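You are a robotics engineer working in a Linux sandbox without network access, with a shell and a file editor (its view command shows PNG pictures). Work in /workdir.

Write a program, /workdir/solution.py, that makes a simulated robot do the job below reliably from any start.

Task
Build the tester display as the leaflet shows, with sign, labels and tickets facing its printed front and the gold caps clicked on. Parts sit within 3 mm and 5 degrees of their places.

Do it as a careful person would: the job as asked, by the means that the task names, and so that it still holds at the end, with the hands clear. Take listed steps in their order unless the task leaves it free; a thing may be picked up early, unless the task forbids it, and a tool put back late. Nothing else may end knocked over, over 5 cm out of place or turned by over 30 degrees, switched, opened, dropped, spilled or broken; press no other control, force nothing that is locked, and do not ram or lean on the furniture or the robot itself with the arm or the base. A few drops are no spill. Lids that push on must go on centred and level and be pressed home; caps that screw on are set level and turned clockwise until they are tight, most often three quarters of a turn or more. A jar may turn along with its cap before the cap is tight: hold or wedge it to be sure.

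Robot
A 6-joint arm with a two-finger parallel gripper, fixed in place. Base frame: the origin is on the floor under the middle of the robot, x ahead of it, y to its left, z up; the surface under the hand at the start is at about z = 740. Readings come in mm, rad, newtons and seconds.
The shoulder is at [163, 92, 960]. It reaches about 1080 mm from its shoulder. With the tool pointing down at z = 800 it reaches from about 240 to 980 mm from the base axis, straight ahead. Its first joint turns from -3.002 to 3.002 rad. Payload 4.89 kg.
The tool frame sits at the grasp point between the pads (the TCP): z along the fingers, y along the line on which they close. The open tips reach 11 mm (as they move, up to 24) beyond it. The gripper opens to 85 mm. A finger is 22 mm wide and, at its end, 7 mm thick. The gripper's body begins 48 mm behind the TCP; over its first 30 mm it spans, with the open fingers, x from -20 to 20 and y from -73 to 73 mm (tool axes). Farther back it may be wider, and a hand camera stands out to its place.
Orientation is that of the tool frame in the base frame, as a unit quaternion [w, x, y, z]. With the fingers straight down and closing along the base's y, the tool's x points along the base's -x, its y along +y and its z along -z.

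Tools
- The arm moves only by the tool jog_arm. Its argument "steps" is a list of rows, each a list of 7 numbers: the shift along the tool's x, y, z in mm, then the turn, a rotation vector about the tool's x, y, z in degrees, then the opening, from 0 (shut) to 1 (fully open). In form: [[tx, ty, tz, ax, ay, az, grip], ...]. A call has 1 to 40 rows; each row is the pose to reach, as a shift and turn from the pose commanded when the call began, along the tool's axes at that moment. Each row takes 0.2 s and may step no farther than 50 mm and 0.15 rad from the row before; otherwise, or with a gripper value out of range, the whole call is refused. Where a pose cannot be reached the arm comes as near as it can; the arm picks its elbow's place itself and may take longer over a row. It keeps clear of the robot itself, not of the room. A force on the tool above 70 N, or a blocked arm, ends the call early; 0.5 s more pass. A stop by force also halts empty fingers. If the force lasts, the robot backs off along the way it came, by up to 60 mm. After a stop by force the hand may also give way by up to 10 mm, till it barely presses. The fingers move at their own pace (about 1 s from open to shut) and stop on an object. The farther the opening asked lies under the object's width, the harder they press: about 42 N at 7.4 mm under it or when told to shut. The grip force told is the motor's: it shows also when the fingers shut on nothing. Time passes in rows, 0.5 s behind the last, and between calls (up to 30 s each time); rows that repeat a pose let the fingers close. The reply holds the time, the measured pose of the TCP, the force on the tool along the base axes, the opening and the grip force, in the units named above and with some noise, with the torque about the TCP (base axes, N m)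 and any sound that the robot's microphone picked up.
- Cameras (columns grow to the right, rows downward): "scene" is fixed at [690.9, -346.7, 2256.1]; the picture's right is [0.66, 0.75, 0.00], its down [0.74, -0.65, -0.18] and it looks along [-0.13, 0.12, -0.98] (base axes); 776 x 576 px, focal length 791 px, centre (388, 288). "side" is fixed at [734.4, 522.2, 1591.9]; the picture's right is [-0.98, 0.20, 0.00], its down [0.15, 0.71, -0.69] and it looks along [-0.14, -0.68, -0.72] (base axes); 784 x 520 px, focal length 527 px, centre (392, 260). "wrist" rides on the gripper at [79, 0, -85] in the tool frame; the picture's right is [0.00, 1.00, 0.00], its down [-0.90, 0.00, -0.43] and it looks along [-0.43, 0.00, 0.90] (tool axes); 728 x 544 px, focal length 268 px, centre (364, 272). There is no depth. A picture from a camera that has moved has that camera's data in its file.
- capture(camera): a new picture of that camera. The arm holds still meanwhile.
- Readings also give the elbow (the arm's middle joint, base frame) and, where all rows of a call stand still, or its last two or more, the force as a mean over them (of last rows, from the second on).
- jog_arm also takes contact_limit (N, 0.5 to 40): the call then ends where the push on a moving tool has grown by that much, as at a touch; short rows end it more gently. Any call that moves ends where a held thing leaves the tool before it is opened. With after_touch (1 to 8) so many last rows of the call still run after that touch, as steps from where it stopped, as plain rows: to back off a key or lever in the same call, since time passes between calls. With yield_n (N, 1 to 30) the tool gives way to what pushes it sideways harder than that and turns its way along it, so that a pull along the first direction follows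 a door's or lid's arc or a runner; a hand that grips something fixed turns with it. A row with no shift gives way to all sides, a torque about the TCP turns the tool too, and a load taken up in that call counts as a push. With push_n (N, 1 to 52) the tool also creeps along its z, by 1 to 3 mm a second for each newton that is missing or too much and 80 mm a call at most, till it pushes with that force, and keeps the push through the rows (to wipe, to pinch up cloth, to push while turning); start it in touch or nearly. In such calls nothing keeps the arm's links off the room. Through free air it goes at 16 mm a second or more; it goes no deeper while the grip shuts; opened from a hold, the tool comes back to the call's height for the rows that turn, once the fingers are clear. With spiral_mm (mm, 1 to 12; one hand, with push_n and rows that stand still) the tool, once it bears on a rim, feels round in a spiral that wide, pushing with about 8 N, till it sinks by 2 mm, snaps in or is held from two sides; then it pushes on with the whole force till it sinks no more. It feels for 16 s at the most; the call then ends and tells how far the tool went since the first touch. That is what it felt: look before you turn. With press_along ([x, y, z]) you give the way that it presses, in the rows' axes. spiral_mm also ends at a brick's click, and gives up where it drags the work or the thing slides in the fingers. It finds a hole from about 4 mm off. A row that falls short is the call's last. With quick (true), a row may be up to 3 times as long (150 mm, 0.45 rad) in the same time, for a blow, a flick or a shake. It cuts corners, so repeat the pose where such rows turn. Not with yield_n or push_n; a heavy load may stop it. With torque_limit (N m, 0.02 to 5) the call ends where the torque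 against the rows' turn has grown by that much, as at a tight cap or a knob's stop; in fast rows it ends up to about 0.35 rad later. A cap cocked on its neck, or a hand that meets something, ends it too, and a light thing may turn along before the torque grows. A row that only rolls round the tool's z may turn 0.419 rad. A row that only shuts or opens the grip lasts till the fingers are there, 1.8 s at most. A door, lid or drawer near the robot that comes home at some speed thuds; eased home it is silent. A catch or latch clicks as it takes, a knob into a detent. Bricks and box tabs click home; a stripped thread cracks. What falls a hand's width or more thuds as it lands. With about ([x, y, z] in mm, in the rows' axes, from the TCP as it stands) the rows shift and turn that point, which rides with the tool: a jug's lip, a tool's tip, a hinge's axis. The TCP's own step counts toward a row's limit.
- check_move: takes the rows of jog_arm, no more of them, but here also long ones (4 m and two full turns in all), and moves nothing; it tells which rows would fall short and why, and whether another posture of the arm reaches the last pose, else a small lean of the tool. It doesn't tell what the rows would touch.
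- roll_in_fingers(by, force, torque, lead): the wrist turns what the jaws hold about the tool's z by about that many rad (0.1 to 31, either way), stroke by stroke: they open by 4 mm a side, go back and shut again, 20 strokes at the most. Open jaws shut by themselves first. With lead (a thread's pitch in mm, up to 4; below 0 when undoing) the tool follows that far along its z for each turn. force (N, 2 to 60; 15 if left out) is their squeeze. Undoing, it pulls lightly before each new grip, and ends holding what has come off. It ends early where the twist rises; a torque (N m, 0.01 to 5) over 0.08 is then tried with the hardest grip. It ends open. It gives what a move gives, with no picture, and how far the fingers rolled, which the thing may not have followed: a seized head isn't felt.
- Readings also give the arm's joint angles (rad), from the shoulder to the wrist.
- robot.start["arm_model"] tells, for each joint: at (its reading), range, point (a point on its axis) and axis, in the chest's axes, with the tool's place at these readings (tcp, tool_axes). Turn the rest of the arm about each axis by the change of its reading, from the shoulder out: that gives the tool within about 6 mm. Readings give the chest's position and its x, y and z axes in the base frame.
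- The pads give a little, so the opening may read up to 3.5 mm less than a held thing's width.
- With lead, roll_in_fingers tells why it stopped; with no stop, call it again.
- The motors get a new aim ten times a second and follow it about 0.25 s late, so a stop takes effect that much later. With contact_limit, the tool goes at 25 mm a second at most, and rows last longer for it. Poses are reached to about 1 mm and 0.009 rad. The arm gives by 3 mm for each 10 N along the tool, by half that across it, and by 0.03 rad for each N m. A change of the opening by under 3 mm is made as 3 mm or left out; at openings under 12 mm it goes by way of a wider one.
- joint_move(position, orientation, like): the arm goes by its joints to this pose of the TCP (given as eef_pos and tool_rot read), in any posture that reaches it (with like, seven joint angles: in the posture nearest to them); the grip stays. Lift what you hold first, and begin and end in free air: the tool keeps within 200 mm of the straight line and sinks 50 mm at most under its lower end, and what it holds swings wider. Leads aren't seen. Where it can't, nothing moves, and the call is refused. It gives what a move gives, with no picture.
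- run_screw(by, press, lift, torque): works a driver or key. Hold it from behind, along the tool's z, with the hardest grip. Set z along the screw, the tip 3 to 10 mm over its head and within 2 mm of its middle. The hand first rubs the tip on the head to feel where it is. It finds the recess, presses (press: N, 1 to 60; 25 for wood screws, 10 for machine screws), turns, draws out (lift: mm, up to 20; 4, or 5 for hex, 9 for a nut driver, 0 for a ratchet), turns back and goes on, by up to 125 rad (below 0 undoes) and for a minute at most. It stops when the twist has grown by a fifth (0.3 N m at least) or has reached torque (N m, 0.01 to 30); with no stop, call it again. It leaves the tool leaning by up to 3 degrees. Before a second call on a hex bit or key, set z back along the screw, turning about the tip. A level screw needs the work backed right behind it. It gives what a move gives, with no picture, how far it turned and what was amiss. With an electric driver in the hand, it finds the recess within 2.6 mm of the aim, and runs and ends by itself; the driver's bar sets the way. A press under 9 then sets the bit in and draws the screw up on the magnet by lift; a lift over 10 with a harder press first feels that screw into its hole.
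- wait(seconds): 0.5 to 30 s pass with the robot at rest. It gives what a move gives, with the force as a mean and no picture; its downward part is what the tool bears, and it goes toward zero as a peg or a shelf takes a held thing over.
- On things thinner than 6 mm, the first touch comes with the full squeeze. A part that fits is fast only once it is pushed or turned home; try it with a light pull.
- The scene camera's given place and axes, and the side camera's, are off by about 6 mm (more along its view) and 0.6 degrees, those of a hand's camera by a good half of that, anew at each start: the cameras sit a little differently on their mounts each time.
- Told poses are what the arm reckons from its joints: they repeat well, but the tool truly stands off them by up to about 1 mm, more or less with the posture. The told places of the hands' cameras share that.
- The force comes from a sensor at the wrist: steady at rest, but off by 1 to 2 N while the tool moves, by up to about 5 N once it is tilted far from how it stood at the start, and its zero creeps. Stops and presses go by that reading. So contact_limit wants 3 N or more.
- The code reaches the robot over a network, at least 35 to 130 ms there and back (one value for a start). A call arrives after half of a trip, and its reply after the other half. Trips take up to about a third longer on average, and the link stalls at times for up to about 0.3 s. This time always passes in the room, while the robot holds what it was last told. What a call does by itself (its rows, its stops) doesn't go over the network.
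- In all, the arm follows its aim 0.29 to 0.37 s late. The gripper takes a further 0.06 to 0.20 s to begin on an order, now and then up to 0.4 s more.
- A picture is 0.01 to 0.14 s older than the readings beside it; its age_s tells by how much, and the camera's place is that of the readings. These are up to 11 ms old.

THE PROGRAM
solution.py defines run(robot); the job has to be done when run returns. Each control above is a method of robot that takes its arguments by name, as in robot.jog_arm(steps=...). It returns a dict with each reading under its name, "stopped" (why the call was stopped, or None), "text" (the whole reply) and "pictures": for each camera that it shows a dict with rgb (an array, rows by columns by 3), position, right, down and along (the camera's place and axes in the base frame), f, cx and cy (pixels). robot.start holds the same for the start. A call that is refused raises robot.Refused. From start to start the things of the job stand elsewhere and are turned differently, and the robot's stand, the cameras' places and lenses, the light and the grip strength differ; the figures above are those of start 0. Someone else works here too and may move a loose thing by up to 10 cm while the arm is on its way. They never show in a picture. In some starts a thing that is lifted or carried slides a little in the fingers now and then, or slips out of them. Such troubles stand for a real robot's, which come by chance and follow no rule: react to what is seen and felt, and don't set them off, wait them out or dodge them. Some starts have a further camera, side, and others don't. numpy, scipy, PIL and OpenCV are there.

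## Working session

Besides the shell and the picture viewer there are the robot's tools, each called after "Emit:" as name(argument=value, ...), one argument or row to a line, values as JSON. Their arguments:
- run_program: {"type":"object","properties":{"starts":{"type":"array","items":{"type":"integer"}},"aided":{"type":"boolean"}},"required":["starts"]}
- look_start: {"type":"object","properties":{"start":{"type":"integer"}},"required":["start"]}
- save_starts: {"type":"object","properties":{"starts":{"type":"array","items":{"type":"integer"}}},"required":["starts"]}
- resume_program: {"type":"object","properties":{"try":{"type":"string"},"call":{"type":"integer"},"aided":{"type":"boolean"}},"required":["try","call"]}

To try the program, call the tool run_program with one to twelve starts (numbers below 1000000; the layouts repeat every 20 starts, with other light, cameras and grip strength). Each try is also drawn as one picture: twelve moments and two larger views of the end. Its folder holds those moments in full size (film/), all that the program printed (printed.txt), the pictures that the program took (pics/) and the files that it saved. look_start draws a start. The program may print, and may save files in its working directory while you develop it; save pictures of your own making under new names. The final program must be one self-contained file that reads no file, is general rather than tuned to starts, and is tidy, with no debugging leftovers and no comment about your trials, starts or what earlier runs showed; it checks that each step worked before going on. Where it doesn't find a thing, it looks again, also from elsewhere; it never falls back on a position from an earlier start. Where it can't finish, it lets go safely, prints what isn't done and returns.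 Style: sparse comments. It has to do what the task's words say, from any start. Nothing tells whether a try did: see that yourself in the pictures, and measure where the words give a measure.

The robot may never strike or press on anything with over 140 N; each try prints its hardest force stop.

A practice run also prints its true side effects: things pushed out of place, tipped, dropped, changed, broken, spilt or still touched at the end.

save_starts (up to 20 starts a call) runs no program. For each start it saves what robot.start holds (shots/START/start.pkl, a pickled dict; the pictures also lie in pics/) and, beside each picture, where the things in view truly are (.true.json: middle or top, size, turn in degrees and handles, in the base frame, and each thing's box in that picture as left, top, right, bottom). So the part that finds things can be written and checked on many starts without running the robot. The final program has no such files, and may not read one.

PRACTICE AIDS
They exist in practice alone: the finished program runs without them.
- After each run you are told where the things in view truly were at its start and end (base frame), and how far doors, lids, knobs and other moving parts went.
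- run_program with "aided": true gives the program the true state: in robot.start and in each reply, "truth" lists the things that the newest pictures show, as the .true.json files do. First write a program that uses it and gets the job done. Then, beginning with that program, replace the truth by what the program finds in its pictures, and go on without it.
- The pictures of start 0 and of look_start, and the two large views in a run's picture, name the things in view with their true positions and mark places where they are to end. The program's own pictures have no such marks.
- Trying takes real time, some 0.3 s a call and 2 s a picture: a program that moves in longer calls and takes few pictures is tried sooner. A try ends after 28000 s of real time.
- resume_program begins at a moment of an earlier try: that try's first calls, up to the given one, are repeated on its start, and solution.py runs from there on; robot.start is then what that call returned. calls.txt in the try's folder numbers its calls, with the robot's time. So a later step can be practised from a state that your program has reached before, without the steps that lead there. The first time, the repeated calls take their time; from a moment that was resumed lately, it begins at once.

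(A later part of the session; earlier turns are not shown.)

```bash
cd /workdir; cat dev/p3.py
```

```text
# ---------------------------------------------------------------- seeing

class View:
    """A picture with its camera. For the hand camera also the tool's pose and the hand's outline."""

    def __init__(self, picture):
        self.rgb = np.asarray(picture["rgb"], np.float32)
        axes = np.array([picture["right"], picture["down"], picture["along"]], float).T
        self.told = frame(Rotation.from_matrix(axes).as_matrix(), picture["position"])
        self.camera, self.tool, self.blockers = self.told, None, []
        self.focal = picture["f"]
        self.centre = np.array([picture["cx"], picture["cy"]]) - 0.5

    def project(self, points, camera=None):
        camera = self.camera if camera is None else camera
        local = (points - camera[:3, 3]) @ camera[:3, :3]
        return local[..., :2] / np.maximum(local[..., 2:], 1e-3) * self.focal + self.centre

    def shows(self, points, blockers=(), border=4):
        pixels = self.project(points)
        size = np.array(self.rgb.shape[1::-1])
        seen = ((pixels > border) & (pixels < size - border)).all(1)
        for solid in (*self.blockers, *blockers):
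            seen &= ~solid.hides(self.camera[:3, 3], points)
        return seen

    def covered(self, pixels, solids, distance=1500.0):
        """Which pixels look at one of the solids, within a distance."""
        rays = unit(np.c_[(pixels - self.centre) / self.focal, np.ones(len(pixels))])
        ends, hit = apply(self.camera, distance * rays), np.zeros(len(pixels), bool)
        for solid in solids:
            hit |= solid.hides(self.camera[:3, 3], ends)
        return hit

    def sample(self, pixels, image=None):
        image = self.rgb if image is None else image
        flat = np.clip(pixels, -9, 9999).astype(np.float32).reshape(len(pixels), -1, 2)
        values = cv2.remap(image, flat[..., 0], flat[..., 1], cv2.INTER_LINEAR,
                           borderMode=cv2.BORDER_REPLICATE)
        return values.reshape(pixels.shape[:-1] + image.shape[2:])

    def colours(self, points):
        return self.sample(self.project(points))


class Trace:
    """The picture's edges that lie across a shape's outline, within reach pixels of it."""
    STEP = 0.25

    def __init__(self, view, shape, pose, reach, blockers=(), floor=-np.inf):
        points, tangents = shape.outline(apply(inv(pose), view.camera[:3, 3]))
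        world = apply(pose, points)
        pixels = view.project(world)
        along = view.project(apply(pose, points + 0.1 * tangents)) - pixels
        depth = norm(world - view.camera[:3, 3], axis=1)
        keep = view.shows(world, blockers) & (world[:, 2] > floor)
        keep &= norm(along, axis=1) * depth / view.focal > 0.015
        self.view, self.points, self.pixels = view, points[keep], pixels[keep]
        along = unit(along[keep])
        self.normals = np.c_[along[:, 1], -along[:, 0]]
        self.offsets = np.arange(-np.ceil(reach) - 2, np.ceil(reach) + 2.01, self.STEP)
        self.peaks = self.where = np.zeros((0, len(self.offsets)))
        if not keep.any():
            return
        across = self.pixels[:, None] + self.offsets[:, None] * self.normals[:, None]
        profile = sum(view.sample(across + k * along[:, None]) for k in (-1, 0, 1)) / 3
        slope = gaussian_filter1d(profile, 0.6 / self.STEP, axis=1, order=1) / self.STEP
        slope = slope.mean(2) if shape.bright else np.sqrt((slope ** 2).mean(2))
        before, after = np.roll(slope, 1, 1), np.roll(slope, -1, 1)
        level = np.maximum(slope - 1.5, 0)
        self.peaks = np.where((slope > before) & (slope >= after), level / (level + 3), 0)
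        bend = np.minimum(before - 2 * slope + after, -1e-6)
        self.where = self.offsets + self.STEP * np.clip((before - after) / (2 * bend), -1, 1)

    def jacobian(self, pose, axes):
        """Pixels across each edge for one mm or degree of each of the six motions about axes."""
        moved = [axes @ twist(0.05 * e) @ inv(axes) @ pose for e in np.eye(6)]
        return np.stack([((self.view.project(apply(m, self.points)) - self.pixels)
                          * self.normals).sum(1) / 0.05 for m in moved], 1)

    def nearest(self, reach):
        """Offset and strength of the likeliest edge for each sample."""
        score = self.peaks * np.exp(-(self.offsets / reach) ** 2) * (np.abs(self.offsets) < 1.5 * reach)
        rows, best = np.arange(len(score)), score.argmax(1)
        return self.where[rows, best], self.peaks[rows, best] * (score[rows, best] > 0)


def vote(shape, pose, views, span, axes, **hidden):
    """The motion within span that lays most of the outline on edges."""
    span = np.array(span, float)
    rates = [Trace(view, shape, pose, 0, **hidden).jacobian(pose, axes) for view in views]
    if not sum(map(len, rates)):
        return np.zeros(6)
    typical = np.percentile(np.abs(np.vstack(rates)), 85, axis=0)
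    cell = max(0.7, (np.prod((2 * span * typical + 1)[span > 0]) / 12000) ** (1 / (span > 0).sum()))
    steps = [np.linspace(-s, s, 2 * int(np.ceil(s * t / cell)) + 1) for s, t in zip(span, typical)]
    grid = np.array(list(itertools.product(*steps)), np.float32)
    score = np.zeros(len(grid))
    for view, rate in zip(views, rates):
        if len(rate):
            trace = Trace(view, shape, pose, min(90, (np.abs(rate) @ span).max()), **hidden)
            spread = gaussian_filter1d(trace.peaks, cell / Trace.STEP, axis=1).astype(np.float32)
            for row in range(0, len(rate), 1 + len(rate) // 400):
                index = (grid @ rate[row] - trace.offsets[0]) / Trace.STEP + 0.5
                score += spread[row].take(index.astype(int), mode="clip")
    score *= 1 - 0.03 * norm(grid / np.maximum(span, 1e-6), axis=1)
    return grid[score.argmax()].astype(float)


def fit(shape, pose, views, span, loose, axes=None, **hidden):
    """Lays a shape on the pictures. Returns its pose and the share of its outline that is borne out.

    span is how far to search and loose how far to trust each of the six motions about axes.
    """
    own = axes is None
    axes = pose if own else axes
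    start, span, loose = pose, np.array(span, float), np.array(loose, float)
    motion = vote(shape, pose, views, span, axes, **hidden) if span.any() else np.zeros(6)
    stiffness = 1 / np.maximum(loose, 1e-4) ** 2
    share = 0.0
    for reach in (2.5, 2.0, 1.5, 1.2, 1.2):
        here = axes @ twist(motion)
        pose = here @ inv(axes) @ start
        traces = [Trace(view, shape, pose, 1.5 * reach, **hidden) for view in views]
        traces = [trace for trace in traces if len(trace.points)]
        if sum(len(trace.points) for trace in traces) < 12:
            return pose, 0.0
        rate = np.vstack([trace.jacobian(pose, here) for trace in traces])
        offset, strength = np.hstack([trace.nearest(reach) for trace in traces])
        step = np.zeros(6)
        for _ in range(4):
            miss = offset - rate @ step
            weight = strength ** 2 / (1 + (3 * miss / reach) ** 2)
            step = np.linalg.solve(rate.T * weight @ rate + np.diag(stiffness),
                                   rate.T * weight @ offset - stiffness * motion)
        motion = untwist(twist(motion) @ twist(step))
        share = np.mean((np.abs(offset - rate @ step) < 0.8) & (strength > 0.25))
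    return axes @ twist(motion) @ inv(axes) @ start, share


def coloured(rgb, colour):
    """How well white-balanced pixels match a colour, from 0 to 1."""
    hue, tolerance, low, high = COLOURS[colour]
    hsv = cv2.cvtColor(np.float32(rgb).reshape(len(rgb), -1, 3), cv2.COLOR_RGB2HSV).reshape(rgb.shape)
    match = np.clip((tolerance - np.abs(wrap(hsv[..., 0] - hue))) / 4 + 0.5, 0, 1)
    match *= np.clip(np.minimum(hsv[..., 1] - low, high + 0.02 - hsv[..., 1]) / 0.06 + 0.5, 0, 1)
    darkest, brightest = BRIGHTNESS.get(colour, (25, 999))
    return np.float32(match * (hsv[..., 2] > darkest) * (hsv[..., 2] < brightest))


def white_of(view):
    pixels = view.rgb[::4, ::4].reshape(-1, 3)
    level = pixels.min(1)
    low, high = np.percentile(level, [85, 96])
    return np.median(pixels[(level >= low) & (level <= high)], axis=0)


def blur_of(view):
    """The variance of a picture's blur in pixels, by how much smoothing flattens its strongest edges."""
    fine, coarse = (np.hypot(*np.gradient(cv2.GaussianBlur(view.rgb.mean(2), (0, 0), s))) for s in (0.6, 2))
    edges = (coarse > np.percentile(coarse, 98)) & (fine >= 0.9 * cv2.dilate(fine, np.ones((3, 3))))
    ratio = np.median(fine[edges] / coarse[edges]) ** 2
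    return (4 - 0.36 * ratio) / (ratio - 1)


def plan_view(views, images, centre, half, cell):
    """Images laid onto the level plane through the frame centre; NaN where no view shows it."""
    x, y = grid_of(half, cell)
    points = apply(centre, np.stack([x, y, 0 * x], -1))
    total, count = np.zeros(x.shape), np.zeros(x.shape)
    for view, image in zip(views, images):
        seen = view.shows(points.reshape(-1, 3)).reshape(x.shape)
        total += seen * view.sample(view.project(points), image)
        count += seen
    return np.float32(np.where(count > 0, total / np.maximum(count, 1), np.nan))


def matches(plan, pattern, centre, cell, angles, contrast):
    """For each angle the pose at which the pattern fits the plan best, the best first."""
    found = []
    middle = (np.array(plan.shape[::-1]) - 1) / 2
    pattern = np.float32((pattern - pattern.mean()) / pattern.std() / pattern.size)
    rows, columns = pattern.shape
    for angle in angles:
        turning = cv2.getRotationMatrix2D(tuple(middle), float(angle), 1)
        turned = cv2.warpAffine(plan, turning, plan.shape[::-1], borderMode=cv2.BORDER_REPLICATE)
        mean, square = (cv2.blur(a, (columns, rows), anchor=(0, 0))[:1 - rows, :1 - columns]
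                        for a in (turned, turned ** 2))
        score = cv2.matchTemplate(turned, pattern, cv2.TM_CCORR)
        _, best, _, corner = cv2.minMaxLoc(score / np.sqrt(np.abs(square - mean ** 2) + contrast ** 2))
        offset = (corner + (np.array([columns, rows]) - 1) / 2 - middle) * cell
        found.append((best, centre @ turn(z=angle) @ shift(*offset)))
    return sorted(found, key=lambda match: -match[0])


def find_mat(views, around):
    cell, centre = 8.0, shift(*around[:2], TABLE_Z + MAT_THICKNESS)
    masks = []
    for view in views:
        rgb = cv2.GaussianBlur(view.rgb * (235 / white_of(view)), (0, 0), 1.2)
        masks.append(coloured(rgb, "mat") * (np.abs(rgb[..., 2] - 140) < 60))
    plan = np.nan_to_num(plan_view(views, masks, centre, (1150, 1150), cell))
    x, y = grid_of(np.array(MAT_SIZE) / 2 + 50, cell)
    pattern = np.float32((np.abs(x) < MAT_SIZE[0] / 2) & (np.abs(y) < MAT_SIZE[1] / 2))
    score, pose = matches(plan, pattern, centre, cell, range(0, 180, 3), 0.3)[0]
    dbg("mat", score, untwist(pose))  #dbg
    return pose if score > 0.25 else None


def ink_on_paper(view):
    grey, ground = view.rgb.max(2) + 5, cv2.blur(view.rgb, (9, 9))
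    colourless = cv2.dilate(np.ptp(view.rgb, axis=2), np.ones((3, 3))) < 0.15 * ground.max(2)
    light = cv2.erode(ground.min(2), np.ones((5, 5))) > 0.42 * white_of(view).mean()
    return colourless * light * np.clip(0.85 - grey / cv2.morphologyEx(grey, cv2.MORPH_CLOSE, np.ones((7, 7))), 0, 0.3)


def find_leaflet(views, mat):
    """The middle of the leaflet's foot, by its print, or None."""
    cell, centre = 4.0, mat @ shift(0, MAT_SIZE[1] / 2 + 130, -MAT_THICKNESS)
    plan = np.sqrt(np.nan_to_num(plan_view(views, map(ink_on_paper, views), centre, (900, 120), cell)))
    plan = np.pad(plan, ((50, 50), (0, 0)))
    x, y = grid_of((LEAFLET_WIDTH / 2 + 50, 70), cell)
    pattern = np.float32(np.abs(x) < LEAFLET_WIDTH / 2) * ((np.abs(y) < 5) + 0.5 * (y > 35))
    score, pose = matches(plan, pattern, centre, cell, range(-20, 21), 0.1)[0]
    dbg("leaflet", score, untwist(inv(mat) @ pose))  #dbg
    return pose if score > 0.15 else None


def find_plate(shape, views, mat, foot, enough, blockers=()):
    cell, centre = 3.0, raised(mat, foot + shape.height)
    images = [cv2.GaussianBlur(view.rgb.mean(2), (0, 0), 0.8) for view in views]
    plan = plan_view(views, images, centre, (520, 520), cell)
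    plan = np.nan_to_num(plan, nan=float(np.nanmedian(plan)))
    best = None, enough
    for _, pose in matches(plan, shape.drawing(cell), centre, cell, range(0, 360, 3), 12)[:4]:
        found = fit(shape, raised(pose, -shape.height), views, (9, 9, 0, 0, 0, 2.5),
                    (20, 20, 3, 0, 0, 5), blockers=blockers)
        dbg("plate", _, untwist(inv(mat) @ found[0]), found[1])  #dbg
        best = max(best, found, key=lambda f: f[1])
    return best[0]


def find_face_down(views, base, blockers):
    """The likeliest pose of the sign if it lies white on white on the base, by its outline alone."""
    cell, centre = 2.0, raised(base, 2)
    slopes = [np.hypot(*np.gradient(cv2.GaussianBlur(view.rgb.mean(2), (0, 0), 1))) for view in views]
    plan = plan_view(views, [slope / (slope + 1.5) for slope in slopes], centre, np.array(BASE.size) / 2 - 5, cell)
    ridges = np.pad(np.minimum(cv2.morphologyEx(np.nan_to_num(plan), cv2.MORPH_TOPHAT, np.ones((7, 7))), 0.3), 65)
    x, y = grid_of((112, 53), cell)
    rim = np.maximum(np.abs(x) - 100, np.abs(y) - 44)
    found = matches(ridges, np.exp(-(rim / 2.5) ** 2) - 0.15 * (rim < 0), centre, cell, range(0, 180, 2), 0.1)
    middles = [pose @ turn(z=spin) @ turn(x=90) for _, pose in found[:3] for spin in (0, 180)]
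    fits = [fit(SIGN.shape, middle @ shift(*-SIGN.shape.middle), views, (15, 0, 60, 0, 1.5, 0),
                (20, 1, 60, 1, 4, 1), middle, blockers=blockers) for middle in middles]
    return max(fits, key=lambda f: f[1])[0]


def colour_peaks(kind, colour, views, mat):
    """Poses at which the kind's core shows the colour from all views, the best first."""
    cell, height = 3.0, RACK_FLOOR if kind.rack else 0.0
    x, y = grid_of(np.array(MAT_SIZE) / 2 + (40, 75), cell)
    images = [cv2.GaussianBlur(coloured(cv2.GaussianBlur(view.rgb, (0, 0), 0.8), colour), (0, 0), 0.8)
              for view in views]
    total, count = np.zeros(x.shape), np.zeros(x.shape)
    core = kind.core
    floor = apply(mat, np.stack([x, y, 0 * x + height], -1))
    for view, image in zip(views, images):
        middle = floor + core[:, 2].mean() * UP
        steep = unit(view.camera[:3, 3] - middle)[..., 2] ** 2
        weight = steep * view.shows(middle.reshape(-1, 3)).reshape(x.shape)
        for point in core:
            total += weight * view.sample(view.project(floor + mat[:3, :3] @ point), image)
        count += weight * len(core)
    score = cv2.GaussianBlur(total / np.maximum(count, 0.3 * len(core)), (0, 0), 1)
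    score -= cv2.GaussianBlur(score, (0, 0), 9, borderType=cv2.BORDER_REPLICATE)
    rows, columns = np.nonzero((score == maximum_filter(score, 11)) & (score > 0.12))
    peaks = sorted(zip(rows, columns), key=lambda peak: -score[peak])
    return [mat @ shift(x[peak], y[peak], height) for peak in peaks]
< truncated lines 279-288 >
...    shares.append(sum(coloured(view.colours(points), colour) for colour in part.own_colours).mean())
    return np.mean(shares) if shares else 1.0


def evidence(view, colour, alike, closing=5):
    """1 where a picture shows a colour, 0 where that may be one of the alike things or it is dark, else -1."""
    rgb = cv2.GaussianBlur(view.rgb, (0, 0), 0.7)
    image = coloured(rgb, "dark") - 1
    if colour == "blue":
        image = np.maximum(image, coloured(rgb, "shaded blue") - 1)
    if colour in ("steel", "mirror"):
        image = np.maximum(image, coloured(rgb, "mat") * (colour == "mirror") - 1)
        rgb, colour = rgb * (245 / white_of(view).mean()), "steel"
    rows, columns = np.nonzero(coloured(rgb, colour) > 0.5)
    image[rows, columns] = ~view.covered(np.c_[columns, rows], alike + view.blockers)
    return cv2.morphologyEx(image, cv2.MORPH_CLOSE, np.ones((closing, closing)))


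def edge_field(view):
    """The direction of a picture's edges as cosine and sine of twice their angle, shorter where they are faint."""
    rgb = cv2.GaussianBlur(np.sqrt(view.rgb + 5), (0, 0), 0.7)
    dy, dx = np.gradient(rgb, axis=(0, 1))
    field = cv2.GaussianBlur(np.dstack([(dy ** 2 - dx ** 2).sum(2), -2 * (dx * dy).sum(2)]), (0, 0), 0.8)
    return cv2.GaussianBlur(field / (norm(field, axis=2, keepdims=True) + 0.15), (0, 0), 1.0)


def blobs(shape, views, images, mat, hiding, floors, near):
    """The places just over the floors where the images show a colour from all sides, the likeliest first."""
    steps = np.arange(-520.0, 520, 5), np.arange(-220.0, 380, 5), np.arange(-7.0, 130, 5)
    grid = apply(mat, np.stack(np.meshgrid(*steps, indexing="ij"), -1))
    shown = np.array([view.sample(view.project(grid), image) for view, image in zip(views, images)])
    likely = (shown > 0.5).sum(0) > 1
    if not likely.any():
        return []
    heights = np.min([solid.distance(grid[likely]) for solid in floors], axis=0)
    share, shown = np.zeros(likely.shape, np.float32), shown[:, likely]
    seen = np.array([view.shows(grid[likely], hiding) for view in views]) * np.abs(shown)
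    share[likely] = (seen * (shown > 0)).sum(0) / (seen.sum(0) + 0.4) * (heights < min(shape.height, 33))
    labels, _ = label(maximum_filter(share, 3) > 0.68)
    labels, weights, points = labels[share > 0.68], share[share > 0.68] ** 3, grid[share > 0.68]
    found = []
    for number in np.unique(labels):
        inside = labels == number
        middle = np.average(points[inside], axis=0, weights=weights[inside])
        size = min(weights[inside].sum() / shape.radius, 1.5)
        found.append((size / (1 + norm((middle - near)[:2]) / 150), middle))
    dbg("blobs", [(worth, apply(inv(mat), middle).round()) for worth, middle in sorted(found, key=lambda blob: -blob[0])[:4]])  #dbg
    return [middle for _, middle in sorted(found, key=lambda blob: -blob[0])]


class Likeness:
    """Scores many poses of a part at once, by the colours and edges that some views show around a point."""

    def __init__(self, part, views, alike, things, around, floor, base):
        self.shape, self.views, self.around, self.floor = part.kind.shape, views, around, floor
        self.base = base
        self.rng = np.random.default_rng(0)
        points, self.normals = self.shape.patches(1200, self.rng)
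        self.paint = np.zeros(len(points), int)
        for colour, solid in part.kind.prints:
            self.paint[solid.distance(points) < 0] = part.colours.index(colour)
        edges = self.rng.permutation(self.shape.edges)[:70]
        self.points, self.edges = points - self.shape.middle, edges - np.r_[self.shape.middle, np.zeros(9)]
        self.images, self.fields, closing = [], [], 15 if part.kind is TICKET else 5
        for view in views:
            pixels = np.indices(view.rgb.shape[:2])[::-1, 2::4, 2::4]
            hidden = view.covered(pixels.reshape(2, -1).T, things + view.blockers,
                                  norm(view.camera[:3, 3] - around) - 0.3 * self.shape.radius)
            hidden = cv2.resize(np.float32(hidden).reshape(pixels.shape[1:]), view.rgb.shape[1::-1])[..., None]
            hidden[[0, -1]] = hidden[:, [0, -1]] = 1
            image = np.dstack([evidence(view, colour, alike[colour], closing) for colour in part.colours])
            image = cv2.GaussianBlur(image, (0, 0), 1.2).reshape(image.shape)
            self.images.append(image * (1 - hidden * (image < 0)))
            self.images[-1][[0, -1]] = self.images[-1][:, [0, -1]] = 0
            self.fields.append(edge_field(view) * (1 - hidden))

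    def colours(self, turns, places, count=150):
        """About the share of its silhouette that lies on its colours, less the share that lies on others."""
        points, normals, paint = self.points[:count], self.normals[:count], self.paint[:count]
        world, total = points @ turns.swapaxes(1, 2) + places[:, None], 0
        sunk = (np.abs(self.base.local(world)) < self.base.half).all(2)
        for view, image in zip(self.views, self.images):
            square = np.maximum(unit(view.camera[:3, 3] - self.around) @ turns @ normals.T, 0) * ~sunk
            total += (square * view.sample(view.project(world), image)[:, np.arange(len(paint)), paint]).mean(1)
        return 4 * total / len(self.views)

    def outline(self, turns, places):
        world, total = self.edges[:, :3] @ turns.swapaxes(1, 2) + places[:, None], 0
        further = world + self.edges[:, 3:6] @ turns.swapaxes(1, 2)
        for view, field in zip(self.views, self.fields):
            sight = unit(view.camera[:3, 3] - self.around) @ turns
            facing = np.maximum(sight @ self.edges[:, 6:9].T, sight @ self.edges[:, 9:].T) > 0
            pixels = view.project(world)
            dx, dy = np.moveaxis(unit(view.project(further) - pixels), 2, 0)
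            cosine, sine = np.moveaxis(view.sample(pixels, field), 2, 0)
            total += (facing * (cosine * (dx ** 2 - dy ** 2) + 2 * sine * dx * dy - 0.4)).mean(1)
        return total / len(self.views)

    def whole(self, turns, places):
        return self.colours(turns, places) + self.outline(turns, places)

    def climb(self, score, poses, sizes, tipping, tries=10):
        """Improves poses by random changes of shrinking sizes. Returns them with their scores, the best first."""
        turns, places = poses[:, :3, :3], poses[:, :3, 3]
        for size in sizes:
            change = self.rng.normal(0, size, (len(turns), tries, 6)) * (np.arange(tries) > 0)[:, None]
            change = change.reshape(-1, 6) * (tipping, tipping, 1, 1, 1, 1)
            turns = Rotation.from_rotvec(0.45 * change[:, :3]).as_matrix() @ turns.repeat(tries, 0)
            places = places.repeat(tries, 0) + (3 + 0.2 * self.shape.radius) * change[:, 3:]
            places[:, 2] = np.maximum(places[:, 2], self.floor - (turns[:, 2] @ self.points[:150].T).min(1))
            scores = score(turns, places).reshape(-1, tries)
            best = tries * np.arange(len(scores)) + scores.argmax(1)
            turns, places, scores = turns[best], places[best], scores.max(1)
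        order = np.argsort(-scores)
        return np.array(list(map(frame, turns[order], places[order]))), scores[order]

    def likely_poses(self, twins, tipping, count=120):
        """A few unlike poses that suit the views: level ones or, with tipping, any."""
        turns = Rotation.random(count, random_state=self.rng)
        if not tipping:
            turns = Rotation.from_rotvec(self.rng.uniform(-np.pi, np.pi, (count, 1)) * UP)
            turns *= Rotation.create_group("O")[np.arange(count) % 24]
        places = self.around + self.rng.normal(0, 0.25 * self.shape.radius, (count, 3))
        fresh = np.array(list(map(frame, turns.as_matrix(), places)))
        poses, _ = self.climb(self.colours, fresh, np.geomspace(1, 0.1, 14), tipping)
        fresh[:, :3, 3] = poses[0, :3, 3]
        twins = shift(*-self.shape.middle) @ twins @ shift(*self.shape.middle)
        poses = poses[:count // 2].repeat(2, 0) @ twins[np.arange(count) % len(twins)]
        poses, _ = self.climb(self.whole, np.vstack([poses, fresh]), np.geomspace(0.4, 0.08, 7), tipping)
        poses, scores = self.climb(self.whole, poses[:count // 4], np.geomspace(0.15, 0.01, 14), tipping)
        found = []
        for pose in poses[scores > max(0.75 * scores[0], 0.1)]:
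            apart = [self.shape.distance(apply(inv(other) @ pose, self.points)).max() for other in found]
            if len(found) < max(2, 5 / len(twins)) and min(apart, default=99) > 1 + self.shape.radius / 25:
                found.append(pose @ shift(*-self.shape.middle))
                dbg("  likely", tipping, self.whole(pose[None, :3, :3], pose[None, :3, 3]), tilt(pose), pose[:3, 3], level=2)  #dbg
        return found


def marks(part, pose, views, blockers=()):
    """Above zero if a part's groove, mouth or print shows where the pose has it, below if it doesn't."""
    if part.kind is POST:
        points, normal = spots([10], (-6, 0, 6), POST_TOP - np.arange(10, GROOVE - 8, 3)), (1, 0, 0)
    elif part.kind in (POT, CUP):
        points, normal = spots(*[np.linspace(-10, 10, 30)] * 2, [part.kind.shape.height]), UP
    elif part.kind is TICKET:
        return ticket_marks(part, pose, views, blockers)
    elif part.kind is SIGN:
        points, normal = spots(np.linspace(-70, 70, 70), [-1.5], np.linspace(25, 70, 22)), (0, -1, 0)
    else:
        return 0.0
    points, found = apply(pose, points), []
    for view in views:
        sight = view.camera[:3, 3] - points.mean(0)
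        square = unit(sight) @ pose[:3, :3] @ normal
        seen = view.shows(points, blockers)
        if square > 0.3 and seen.mean() > (0.5 if part.kind is SIGN else 0.999):
            rgb = view.colours(points[seen])
            if part.kind is POST:
                one, middle, other = rgb.reshape(3, -1).mean(1)
                contrast = np.log((one + other + 2) / (2 * middle + 2))
            elif part.kind is CUP:
                contrast = 0.5 - np.median(rgb) / white_of(view).mean()
            else:
                contrast = np.ptp(np.percentile(rgb.min(1) / (rgb.max(1) + 5), [25, 95]))
            found.append((contrast if part.kind is CUP else square / norm(sight), contrast))
    return max(found)[1] - 0.13 if found else 0.0


def label_turn(pose, views, blockers=()):
    """By how much a tester's label is turned off the front of pose."""
    angles = np.arange(-180.0, 180.0)
    out = np.c_[np.sin(np.radians(angles)), -np.cos(np.radians(angles)), 0 * angles]
    points = apply(pose, 15 * out[:, None] + LABEL_HEIGHTS[:, None] * UP)
    evidence, looked, rise = np.zeros((3, 360))
    for view in views:
        sight = apply(inv(pose), view.camera[:3, 3]) - 15 * out - 37 * UP
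        square = (unit(sight) * out).sum(1)
        seen = view.shows(points.reshape(-1, 3), blockers).reshape(360, -1)
        good = (square > np.maximum(0.1, 0.35 * norm(unit(sight)[:, :2], axis=1))) & (seen.sum(1) >= 6)
        if good.any():
            rgb = view.colours(points)
            pale = rgb.min(2) / np.maximum(rgb.max(2), 1)
            level = np.nanpercentile(np.where(seen, pale, np.nan)[good], 65, axis=1)
            evidence[good] += np.clip((level - 0.68) / 0.15, -1, 1)
            looked += good
            slope = gaussian_filter1d(pale, 1.5, axis=0, order=1, mode="wrap")
            rise += good * (slope * seen).mean(1) * square / norm(sight, axis=1)
    window = np.abs(wrap(angles[:, None] - angles)) < LABEL_HALF_ANGLE
    rough = np.argmax(window @ (evidence - 0.02 * gaussian_filter1d(np.float64(looked > 0), 30, mode="wrap")))
    if (window[rough] & (evidence > 0)).sum() < 15:
        return angles[rough] if evidence[np.abs(angles) < 35].sum() < -15 else 0.0
    near = angles[rough] + np.arange(-14, 14.1, 0.25)
    left, right = (np.interp(near + s * LABEL_HALF_ANGLE, angles, rise, period=360) for s in (-1, 1))
    return wrap(near[gaussian_filter1d(left - right, 6).argmax()])


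def drawn(word, width, height, cell):
    image = cv2.putText(np.zeros((200, 600), np.uint8), word, (20, 130), cv2.FONT_HERSHEY_TRIPLEX, 4, 255, 9)
    left, top, columns, rows = cv2.boundingRect(image)
    image = np.float32(image[top:top + rows, left:left + columns][::-1])
    image = cv2.resize(image, (round(width / cell), round(height / cell)), interpolation=cv2.INTER_AREA)
    return cv2.GaussianBlur(np.pad(image, 6), (0, 0), 1.5)


def ink_at(view, points):
    """For a grid of points on a coloured face, how much paler each is than its surroundings."""
    rgb = view.colours(points)
    pale = cv2.GaussianBlur(rgb.min(2) / (rgb.max(2) + 5), (0, 0), 0.8)
    return cv2.morphologyEx(pale, cv2.MORPH_TOPHAT, np.ones((19, 19)))


def ticket_marks(part, pose, views, blockers):
    cell, found = 0.3, []
    x, z = grid_of((19, 9), cell)
    points = apply(pose, np.stack([x, 0 * x - 1.5, z + 18.8], -1))
    word = drawn(*TICKET_WORDS[part.colour], cell)
    for view in views:
        if unit(points.mean((0, 1)) - view.camera[:3, 3]) @ pose[:3, 1] > 0.3:
            seen = view.shows(points.reshape(-1, 3), blockers).reshape(x.shape)
            if seen.mean() > 0.3:
                found.append(matches(seen * ink_at(view, points), word, np.eye(4), cell, [0], 0.01)[0][0])
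    return max(found) - 0.35 if found else 0.0


def lettering_turn(part, pose, view):
    """By how much the word on a pot's lid is turned, or None if it doesn't show."""
    cell = 0.3
    x, y = grid_of((19, 19), cell)
    points = apply(pose, np.stack([x, y, 0 * x + part.kind.shape.height], -1))
    inside = np.hypot(x, y) < 17
    if not view.shows(points[inside]).all():
        return None
    ink, word, angle = inside * ink_at(view, points), drawn(*LID_WORDS[part.colour], cell), 0.0
    for angles in (np.arange(0, 360, 4), np.arange(-4, 4.1, 0.25)):
        score, match = matches(ink, word, np.eye(4), cell, angle + angles, 0.01)[0]
        angle = heading(match)
    dbg("lettering", angle, score, level=2)  #dbg
    return angle if score > 0.7 else None


def calibrate(views, poses, base):
    """The hand camera's true place against its told one, and the base's pose, from views of it."""
    found = []
    for view, pose in zip(views, poses):
        trace = Trace(view, BASE, pose, 2)
        offset, strength = trace.nearest(1.3)
        good = strength > 0.3
        found.append((trace.points[good], trace.normals[good],
                      (trace.pixels + offset[:, None] * trace.normals)[good]))

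    def unpack(x):
        return twist(x[:6]), base @ standing(x[6:9], x[9])

    def misses(x):
        error, pose = unpack(x)
        return np.concatenate([((view.project(apply(pose, points), view.told @ error) - pixels)
                                * normals).sum(1) for view, (points, normals, pixels) in zip(views, found)])

    rough = least_squares(misses, np.zeros(10))
    fine = least_squares(misses, rough.x, loss="cauchy", f_scale=0.4)
    return unpack(fine.x)
```

```bash
cd /workdir; cat dev/p5.py
```

```text
# ---------------------------------------------------------------- the bench

TALLEST = 235.0
WHITE = 180.0  # the level to which white is brought in the hand camera's pictures
WRIST_RADIUS = 52.0
SIGHT = np.array([[79.0, 0.0, -85.0], [-0.17, 0.0, 0.985]])


def gap(points, solids, enough):
    """The least distance from the points to the solids, as far as it is under enough."""
    low, high = points.min(0) - enough, points.max(0) + enough
    for solid in solids:
        extent = np.abs(solid.pose[:3, :3]) @ solid.half
        if (solid.pose[:3, 3] + extent > low).all() and (solid.pose[:3, 3] - extent < high).all():
            enough = min(enough, solid.distance(points).min())
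    return enough


class Bench:
    """Knows what stands where, and takes the hand and its camera from place to place in between."""

    def __init__(self, robot):
        self.robot, self.arm = robot, Arm(robot)
        self.parts = leaflet()
        self.mat = self.base = self.leaflet = None
        self.surveyed, self.asides = False, itertools.cycle((70, -50, 130))
        self.held = self.hold = None
        self.error, self.mounts = np.eye(4), []
        self.balance = self.sharpening = None
        self.rng = np.random.default_rng(0)

    def part_of(self, kind):
        return next(part for part in self.parts if part.kind is kind)

    def standing_about(self, *but):
        return [p for p in self.parts if p.pose is not None and p is not self.held and p not in but]

    def things(self, *but):
        solids = [solid for part in self.standing_about(*but) for solid in part.solids()]
        return solids + ([] if self.base is None or BASE in but else [BASE.solids[0].at(self.base)])

    def racks(self):
        return [block(*p.kind.rack[:2], -RACK_FLOOR, p.kind.rack[2] - RACK_FLOOR).at(p.home)
                for p in self.parts if p.home is not None]

    def floors(self):
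        return [MAT.solids[0].at(self.mat), block(3000, 3000, -99, -MAT_THICKNESS).at(self.mat)]

    def grounds(self):
        return self.floors() + [BASE.solids[0].at(self.base)]

    def clear_of_ground(self, points):
        """Each point's distance from table, mat and base, with the base's holes left free."""
        on_base = apply(inv(self.base), points)
        base = np.where(BASE.over_holes(on_base), on_base[:, 2] + 18, BASE.distance(on_base))
        return np.min([base] + [solid.distance(points) for solid in self.floors()], axis=0)

    def cloths(self):
        return [block(300, 500, -MAT_THICKNESS, 25, s * (MAT_SIZE[0] / 2 + 160)).at(self.mat) for s in (-1, 1)]

    def room(self):
        """The wall and the leaning leaflet behind the mat, the cloths beside it, and the robot's stand."""
        foot, width = shift(0, MAT_SIZE[1] / 2 + 30, -MAT_THICKNESS), 1800
        if self.leaflet is not None:
            foot, width = inv(self.mat) @ self.leaflet @ shift(y=-12), LEAFLET_WIDTH + 100
        solids = [block(width, 200, 0, 380, 0, 100).at(foot @ turn(x=-27)),
                  block(3000, 200, -99, 1500, 0, WALL_Y + 100)]
        if not self.surveyed:
            solids.append(block(MAT_SIZE[0] + 40, MAT_SIZE[1] + 40, 0, TALLEST))
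        stand = [drum(200, -999, -110).at(shift(*self.arm.shoulder)), drum(120, -110, 90).at(shift(*self.arm.shoulder))]
        cloths = [cloth for cloth in self.cloths()
                  if all(cloth.distance(p.pose[None, :3, 3]) > 8 + 50 * p.fallen for p in self.standing_about())]
        return [solid.at(self.mat) for solid in solids] + cloths + stand

    def obstacles(self, *but):
        return self.room() + self.racks() + self.things(*but)

    def clearance(self, pose, opening, solids, enough, laden=False):
        points = hand_points(round(opening))
        if laden and self.held:
            points = np.vstack([points, apply(self.hold, self.held.kind.shape.skin)])
        wrist = gap(self.arm.posture(pose).balls, solids, enough + WRIST_RADIUS) - WRIST_RADIUS
        return gap(apply(pose, points), solids, wrist) if wrist > 0 else wrist

    def within_reach(self, pose):
        inward = unit((self.arm.shoulder - pose[:3, 3]) * (1, 1, 0))
        for _ in range(60):
            if self.arm.posture(pose).stretch > 0.965:
                pose = shift(*10 * inward) @ pose
        return pose

    def routes(self, start, goal):
        """Ways from start to goal: straight, over the top, by the front, and then any way round."""
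        yield [goal]
        top = max(start[2, 3], goal[2, 3])
        forward = -self.mat[:3, 1]
        options = itertools.product((0, 30, 70, 120, 180, 250, 330), (0, 50, 90, 150), (0, 50, 150))
        for rise, out, back in sorted(options, key=sum):
            ends = shift(*out * forward) @ start, shift(*back * forward) @ goal
            above = [self.within_reach(raised(pose, top + rise - pose[2, 3])) for pose in ends]
            yield [ends[0], *above, ends[1], goal]
        rng = np.random.default_rng(0)
        for size in np.linspace(60, 260, 300):
            ends = [raised(pose, rng.choice((0, 25, 60))) for pose in (start, goal)]
            vias = [self.within_reach(shift(*size * rng.uniform((-1, -1, 0), 1)) @ pose) for pose in ends]
            yield [ends[0], *vias, ends[1], goal]

    def travel(self, goal):
        arm, start = self.arm, self.arm.aim
        solids = self.obstacles() + self.floors()
        opening = arm.width if self.held else max(arm.width, arm.opening)
        ends = [(pose[:3, 3], self.clearance(pose, opening, solids, 18, True)) for pose in (start, goal)]
        rooms = {}

        def free(pose, widening):
            key = pose.round(2).tobytes()
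            if key not in rooms:
                reached = arm.reaches(pose, 0.01) or norm((pose - start)[:3, 3]) < 40
                rooms[key] = self.clearance(pose, opening, solids, 20, True) if reached else -np.inf
            return rooms[key] >= min(18, *(room - 1.5 + widening * norm(pose[:3, 3] - end)
                                           for end, room in ends))

        for widening, count in ((0.12, 85), (0.04, 85), (0.04, None), (0.0, None)):
            for route in itertools.islice(self.routes(start, goal), count):
                if all(free(pose, widening) for pose in route):
                    poses = [pose for a, b in zip([start] + route, route)
                             if not np.allclose(a, b, atol=1e-3) for pose in arm.sweep(a, b)]
                    if all(free(pose, widening) for pose in poses):
                        dbg(" travel", widening, count, len(poses), untwist(inv(self.mat) @ goal)[:3], [e[1] for e in ends], level=2)  #dbg
                        return arm.follow(poses)
        raise NoWay("there is no free way for the hand")

    def vantage(self, point, distance, yaw=0.0, lean=0.0):
        """A tool pose from which the camera sees a point well, or None."""
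        solids = self.obstacles() + self.floors()
        pose = frame((self.mat @ pointing_down(yaw, lean))[:3, :3])
        pose = shift(*point - apply(pose, SIGHT[0] + distance * SIGHT[1])) @ pose
        for rise in range(0, 200, 20):
            tried = self.within_reach(raised(pose, rise))
            if self.arm.reaches(tried) and self.clearance(tried, self.arm.width, solids, 25, True) >= 22:
                return tried
        return None

    def look(self):
        view = View(self.robot.capture(camera="wrist")["pictures"]["wrist"])
        if self.balance is None:
            self.balance, self.sharpening = WHITE / white_of(view), np.clip(2 * blur_of(view) - 0.9, 0, 2)
        detail = view.rgb - cv2.GaussianBlur(view.rgb, (0, 0), 1)
        view.rgb = np.float32(np.maximum(view.rgb + self.sharpening * detail, 0) * self.balance)
        self.mounts.append(untwist(inv(self.arm.pose) @ view.told))
        view.tool = view.told @ inv(twist(np.median(self.mounts, axis=0)))
        view.camera = view.told @ self.error
        view.blockers = [solid.at(view.tool, 0.3) for solid in finger_solids(self.arm.width + 1.2)]
        dbg_view(view)  #dbg
        return view

    def look_from(self, stations):
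        views = []
        for station in stations:
            pose = self.vantage(*station)
            if pose is not None:
                with contextlib.suppress(NoWay):
                    self.travel(pose)
                    views.append(self.look())
        return views

    def overview(self, aside=0):
        side = 1 if apply(inv(self.mat), self.arm.aim[:3, 3])[0] > 0 else -1
        there = [(apply(self.mat, (side * x, aside - 40, 0)), 410) for x in (330, 110, -110, -330)]
        back = [(apply(self.mat, (side * x, aside - 30, 0)), 450, 0, 25) for x in (-270, 0, 270)]
        return self.look_from(there + back)

    def look_round(self, point, distance):
        turns = (-90, 30), (0, 30), (0, -10), (90, 30), (160, 20)
        return self.look_from([(point, distance, *turning) for turning in turns])


class Surveyor(Bench):
    """Finds the mat, the base and the parts, and the hand camera's true place."""

    def find_mat(self):
        for _ in range(4):
            picture = self.robot.capture(camera="scene")["pictures"]["scene"]
            self.mat = find_mat([View(picture)], self.arm.pose[:3, 3])
            if self.mat is not None:
                if self.mat[:3, 1] @ (self.mat[:3, 3] - self.arm.shoulder) < 0:
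                    self.mat = self.mat @ turn(z=180)
                return
            inward = unit((self.arm.shoulder - self.arm.aim[:3, 3]) * (1, 1, 0))
            self.arm.glide(shift(*40 * inward + 50 * UP) @ self.arm.aim)
        raise Trouble("the mat isn't to be seen")

    def find_base(self, views):
        """The base's rough pose; views gains closer ones."""
        for _ in range(2):
            base = find_plate(BASE, views, self.mat, BASE_THICKNESS, 0.25)
            middle = (self.mat if base is None else base)[:3, 3]
            views += self.look_from([(middle, 340, 90), (middle, 340, -90)])
            if base is not None:
                return standing(middle, heading(base))
        raise Trouble("the base isn't to be seen")

    def calibrate(self, views, span):
        fits = [fit(BASE, self.base, [view], (span, span, 0.7 * span, 0, 0, span / 8), (20, 20, 9, 1, 1, 2),
                    blockers=self.things(BASE)) for view in views]
        good = [(view, pose) for view, (pose, share) in zip(views, fits) if share > 0.5]
        dbg("calibration shares", [share for _, share in fits])  #dbg
        if len(good) < 3:
            raise Trouble("the base isn't seen well enough")
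        self.error, self.base = calibrate(*zip(*good), self.base)
        dbg("calibration", untwist(self.error), untwist(self.base))  #dbg
        self.mat[2, 3] = self.base[2, 3] - BASE_THICKNESS
        for view in views:
            view.camera = view.told @ self.error

    def survey(self):
        self.surveyed, self.base = False, None
        for part in self.parts:
            part.pose = part.home = None
        self.find_mat()
        views = self.overview()
        self.base = self.find_base(views)
        self.calibrate(views, 12)
        self.mat, _ = fit(MAT, self.mat, views, (40, 40, 0, 0, 0, 4), (50, 50, 0, 0, 0, 5),
                          blockers=self.things())
        self.leaflet = find_leaflet(views, self.mat)
        order = (SHELF, POST, SIGN, TESTER, SUPPORT, POT, CAP, TICKET, CUP)
        for part in sorted(self.parts, key=lambda p: order.index(p.kind)):
            pose, score = self.locate(part, views)
            part.pose = pose if score > 0.42 else None
        self.surveyed = all(part.pose is not None for part in self.parts if part.kind is POST)
        middle = self.base[:3, 3]
        views += self.look_from([(middle, 200, -90), (middle, 230, 0, 25), (middle, 190, 0, -10),
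                                 (middle, 200, 90), (middle, 220, 170, -15)])
        self.calibrate(views, 3)
        for part in self.standing_about():
            part.pose = self.facing(part, self.refit(part, part.pose, views, 2)[0], views)
            if part.kind.rack:
                part.home = standing(part.pose[:3, 3], heading(part.pose))
        self.find_missing(views)
        self.surveyed = True

    def survey_again(self):
        """Looks whether the base and the loose parts are still where they were, and finds them if not."""
        views = self.overview()
        try:
            self.follow_base(views)
        except Trouble:
            self.move_base(self.find_base(views))
            self.follow_base(views, 6)
        for part in self.standing_about():
            if not part.done:
                pose, score = self.rate(part, part.pose, views, 3)
                dbg("again", part.name, score, level=1 + (score > 0.7))  #dbg
                if score < 0.55 or norm((pose - part.pose)[:3, 3]) > 3:
                    part.lose()
        self.find_missing(views)

    def find_missing(self, views):
        for part in self.parts:
            if part.pose is None:
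                part.pose = self.search(part, views)
        if any(part.pose is None for part in self.parts):
            views = views + self.overview(next(self.asides))
            for part in self.parts:
                if part.pose is None:
                    part.pose = self.search(part, views)

    def move_base(self, base):
        for part in self.parts:
            if part.done:
                part.pose = base @ inv(self.base) @ part.pose
        self.base = base

    def follow_base(self, views, span=3):
        hiding = self.held.solids() if self.held else []
        base, share = fit(BASE, self.base, views, (span, span, 0, 0, 0, span / 6), (5, 5, 1, 0, 0, 1),
                          blockers=self.things(BASE) + hiding)
        dbg("base", untwist(inv(self.base) @ base), share, level=1 + (share > 0.8))  #dbg
        covered = any(part.pose is None for part in self.parts if part.kind in (SIGN, SHELF))
        if share < (0.33 if covered else 0.5):
            raise Trouble("the base isn't where it was")
        self.move_base(base)

    def refit(self, part, pose, views, span):
        """A loose part's pose and the share of its outline that is borne out."""
        kind, askew = part.kind, tilt(pose) > 3
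        yaw = 0 if kind.round and tilt(pose) < 8 else 10
        loose = np.array([30, 30, 0.6, 0, 0, yaw])
        spans = np.array([span, span, 0, 0, 0, min(span, yaw, 6)])
        racked = kind.rack and tilt(pose) < 8
        if kind is SIGN and racked:
            loose[3], spans[3] = 3, 4 * (span < 6)
        elif len(views) > 2 and askew:
            loose[2:5] = 4, 8, 8
        axes = standing(apply(pose, kind.shape.middle * (tilt(pose) > 20)), heading(pose))
        pose, share = fit(kind.shape, pose, views, spans, loose, axes,
                          blockers=self.things(part) + ([] if racked else self.racks()),
                          floor=self.mat[2, 3] + kind.rack[2] + 1 if racked else part.veil(pose))
        return self.rested(part, pose), share

    def rested(self, part, pose):
        """The pose of a fallen part, put right on the surface that it lies on."""
        if tilt(pose) < 20:
            return pose
        shape, up = part.kind.shape, pose[2, :3]
        if norm(up - up.round()) * shape.radius < 1.5 and not part.kind.round:
            pose = pose @ shift(*shape.middle) @ turn(*np.degrees(np.cross(up.round(), up))) @ shift(*-shape.middle)
        air = gap(apply(pose, shape.skin), self.grounds(), 9)
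        return raised(pose, -air * (abs(air) < 2))

    def rate(self, part, guess, views, span):
        pose, share = self.refit(part, guess, views, span)
        return pose, share * min(1.0, 0.4 + colour_share(part, pose, views, self.things(part)))

    def guesses(self, part, views):
        """Poses in which a part may be standing on the mat or in its rack."""
        kind, others = part.kind, self.things(part)
        if kind is SHELF:
            levels = (0, BASE_THICKNESS) if self.surveyed else (0,)
            return [find_plate(kind.shape, views, self.mat, level, 0.0, others) for level in levels]
        poses = [pose for pose in colour_peaks(kind, part.colour, views, self.mat)
                 if gap(apply(pose, [(0, 0, 12)]), others, 9) > 6
                 and sum(view.shows(apply(pose, kind.core), others).mean() > 0.6 for view in views) > 1][:8]
        if kind is SIGN:
            poses += [pose @ shift(y=-2) @ turn(x=-3) for pose in poses]
            poses += [find_face_down(views, self.base, others)] if part.last_seen is not None else []
        if kind is POT:
            for pose in list(poses):
                on_mat = apply(inv(self.mat), pose[:3, 3])
                over = np.abs(on_mat[:2]) - np.array(MAT_SIZE) / 2
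                if over.max() > -5:
                    out = np.sign(on_mat) * np.r_[over == over.max(), 0]
                    poses.append(pose @ shift(*-5 * out - 4 * UP) @ turn(*14 * np.cross(UP, out)))
                    poses.append(raised(pose, -MAT_THICKNESS))
        return poses

    def locate(self, part, views):
        """The pose of a part that stands upright, and how well the views bear it out."""
        pose, score = None, 0.0
        for guess in self.guesses(part, views):
            if guess is not None and score < 0.85:
                pose, score = max((pose, score), self.rate(part, guess, views, 9), key=lambda f: f[1])
        dbg("located", part.name, None if pose is None else untwist(inv(self.mat) @ pose), score)  #dbg
        return None if pose is None else self.facing(part, pose, views), score

    def alike(self, part):
        """For each of a part's colours the other things that may show it."""
        table = [(3000, 1000, -10, -9, 0, s * (MAT_SIZE[1] / 2 + 498)) for s in (-1, 1)]
        table += [(1000, 3000, -10, -9, s * (MAT_SIZE[0] / 2 + 498)) for s in (-1, 1)]
        small = self.things(part, BASE, self.part_of(SHELF))
        others = {"white": self.things(part) + [block(*piece).at(self.mat) for piece in table],
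                  "wood": small + self.racks(), "gold": small + self.cloths()}
        return {colour: [solid.at(np.eye(4), 1) for solid in others.get(colour, small)]
                for colour in part.colours}

    def scrutinise(self, part, views, around):
        """The pose of a part that lies in any way around a point, and how well close views bear it out."""
        kind, about = part.kind, self.things(part) + self.racks()
        under = circle(kind.shape.radius, 0)[:, :3] + around * (1, 1, 0)
        floor = next(z for z in self.mat[2, 3] + np.arange(-10, 30) if self.clear_of_ground(under + z * UP).max() > 0)
        likeness = Likeness(part, views, self.alike(part), about, around, floor - 1, self.grounds()[-1])
        twins = np.array([kind.twin(*twin) for twin in kind.twins])
        swing = 180 / kind.shape.radius
        span = np.array([1.5, 1.5, 1.5 + kind.shape.height / 40, swing, swing, 0 if kind.round else 2])

        def judged(pose, handicap, span):
            pose, share = fit(kind.shape, pose, views, span, 2 * span, pose @ shift(*kind.shape.middle),
                              blockers=about, floor=part.veil(pose))
            skin = apply(pose, kind.shape.skin)
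            colours = likeness.colours(pose[None, :3, :3], apply(pose, [kind.shape.middle]), None)[0]
            marked = marks(part, pose, views, about)
            share += np.clip(marked, -0.1, 0.1)
            dbg("  fit", tilt(pose), share, colours, gap(skin, about + self.floors(), 9), level=2)  #dbg
            rests = gap(skin, about + self.floors(), 9) < 4 and self.clear_of_ground(skin).min() > -3
            blank = kind is SIGN and pose[2, 1] > 0.99 and skin[:, 2].min() > self.base[2, 3] - 3
            trusted = blank or part.at_home(pose) or kind is TICKET and marked > 0.2
            return (rests * (share + colours / 2 - handicap), pose,
                    share * min(1.0, (1 if trusted else 0.5) + 1.5 * colours))

        guesses = [(pose, 0.04 * tipping) for tipping in (0, 1) for pose in likeness.likely_poses(twins, tipping)]
        guesses += [(pose, 0) for pose in (part.pose, self.base @ part.place)
                    if pose is not None and norm(apply(pose, kind.shape.middle) - around) < kind.shape.radius + 20]
        found = [judged(pose @ twin, handicap, span) for (pose, handicap), twin in itertools.product(guesses, twins)]
        found.sort(key=lambda f: -f[0])
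        found += [judged(pose, 0.04, 2.5 * span) for _, pose, share in found[:2] if share < 0.75]
        worth, pose, share = max(found, key=lambda f: f[0], default=(0, None, 0))
        if worth <= 0:
            return None, 0.0
        if tilt(pose) < 3:
            pose = standing(pose[:3, 3], heading(pose))
        dbg("searched", part.name, apply(inv(self.mat) @ pose, kind.shape.middle), tilt(pose), share)  #dbg
        return self.rested(part, self.facing(part, pose, views)), share

    def look_closely(self, part, point):
        views, part.doubted = self.look_round(point, 150 + part.kind.shape.radius), True
        dbg_state(self, "searched " + part.name, middle=point, close=len(views))  #dbg
        return self.scrutinise(part, views, point) if len(views) > 1 else (None, 0.0)

    def whereabouts(self, part, views):
        """Places at which a part's colour shows in views from afar, the likeliest first."""
        alike = self.alike(part)
        hiding = self.grounds() + self.room()
        hiding += [solid.at(np.eye(4), 2) for solid in self.things(part, BASE) + self.racks()]
        floors = self.grounds() + self.racks()
        floors += [solid for other in self.standing_about() if other.kind is SHELF for solid in other.solids()]
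        images = [np.max([evidence(view, colour, alike[colour]) for colour in part.own_colours], axis=0)
                  for view in views]
        near = self.base[:3, 3] if part.last_seen is None else part.last_seen
        return blobs(part.kind.shape, views, images, self.mat, hiding, floors, near)

    def search(self, part, views):
        """The pose of a part that may stand or lie anywhere, or None."""
        upright, score = self.locate(part, views)
        places = self.whereabouts(part, views)[:3]
        if score > 0.42:
            part.pose = upright
            places.insert(0, apply(upright, part.kind.shape.middle))
        if part.last_seen is not None:
            places.append(np.r_[part.last_seen[:2], self.base[2, 3]])
        best = (upright, score - 0.1)
        for i, place in enumerate(places):
            if all(norm(place - other) > 0.6 * part.kind.shape.radius for other in places[:i]):
                best = max(best, self.look_closely(part, place), key=lambda found: found[1])
                if best[1] > 0.66:
                    break
        return best[0] if best[1] > 0.55 else None

    def facing(self, part, pose, views):
        """A part's pose, turned as its groove or its print shows."""
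        kind, others = part.kind, self.things(part)
        if kind is TESTER and tilt(pose) < 20:
            return pose @ turn(z=label_turn(pose, views, others))
        if kind is POT and tilt(pose) < 20:
            for view in sorted(views, key=lambda v: norm(v.camera[:3, 3] - pose[:3, 3])):
                angle = lettering_turn(part, pose, view)
                if angle is not None:
                    return pose @ turn(z=angle)
        if kind.round:
            return pose
        near = [view for view in views if kind is POST or norm(view.camera[:3, 3] - pose[:3, 3]) < 260]
        poses = [pose @ kind.twin(*twin) for twin in (kind.twins if kind is TICKET else ((0, 0), (0, 180)))]
        scores = [marks(part, twin, near, others + self.racks()) for twin in poses]
        dbg("marks", part.name, scores, level=1 + (scores[0] > max(scores) - 0.02))  #dbg
        return poses[np.argmax(scores)] if max(scores) > scores[0] + 0.09 else pose
```

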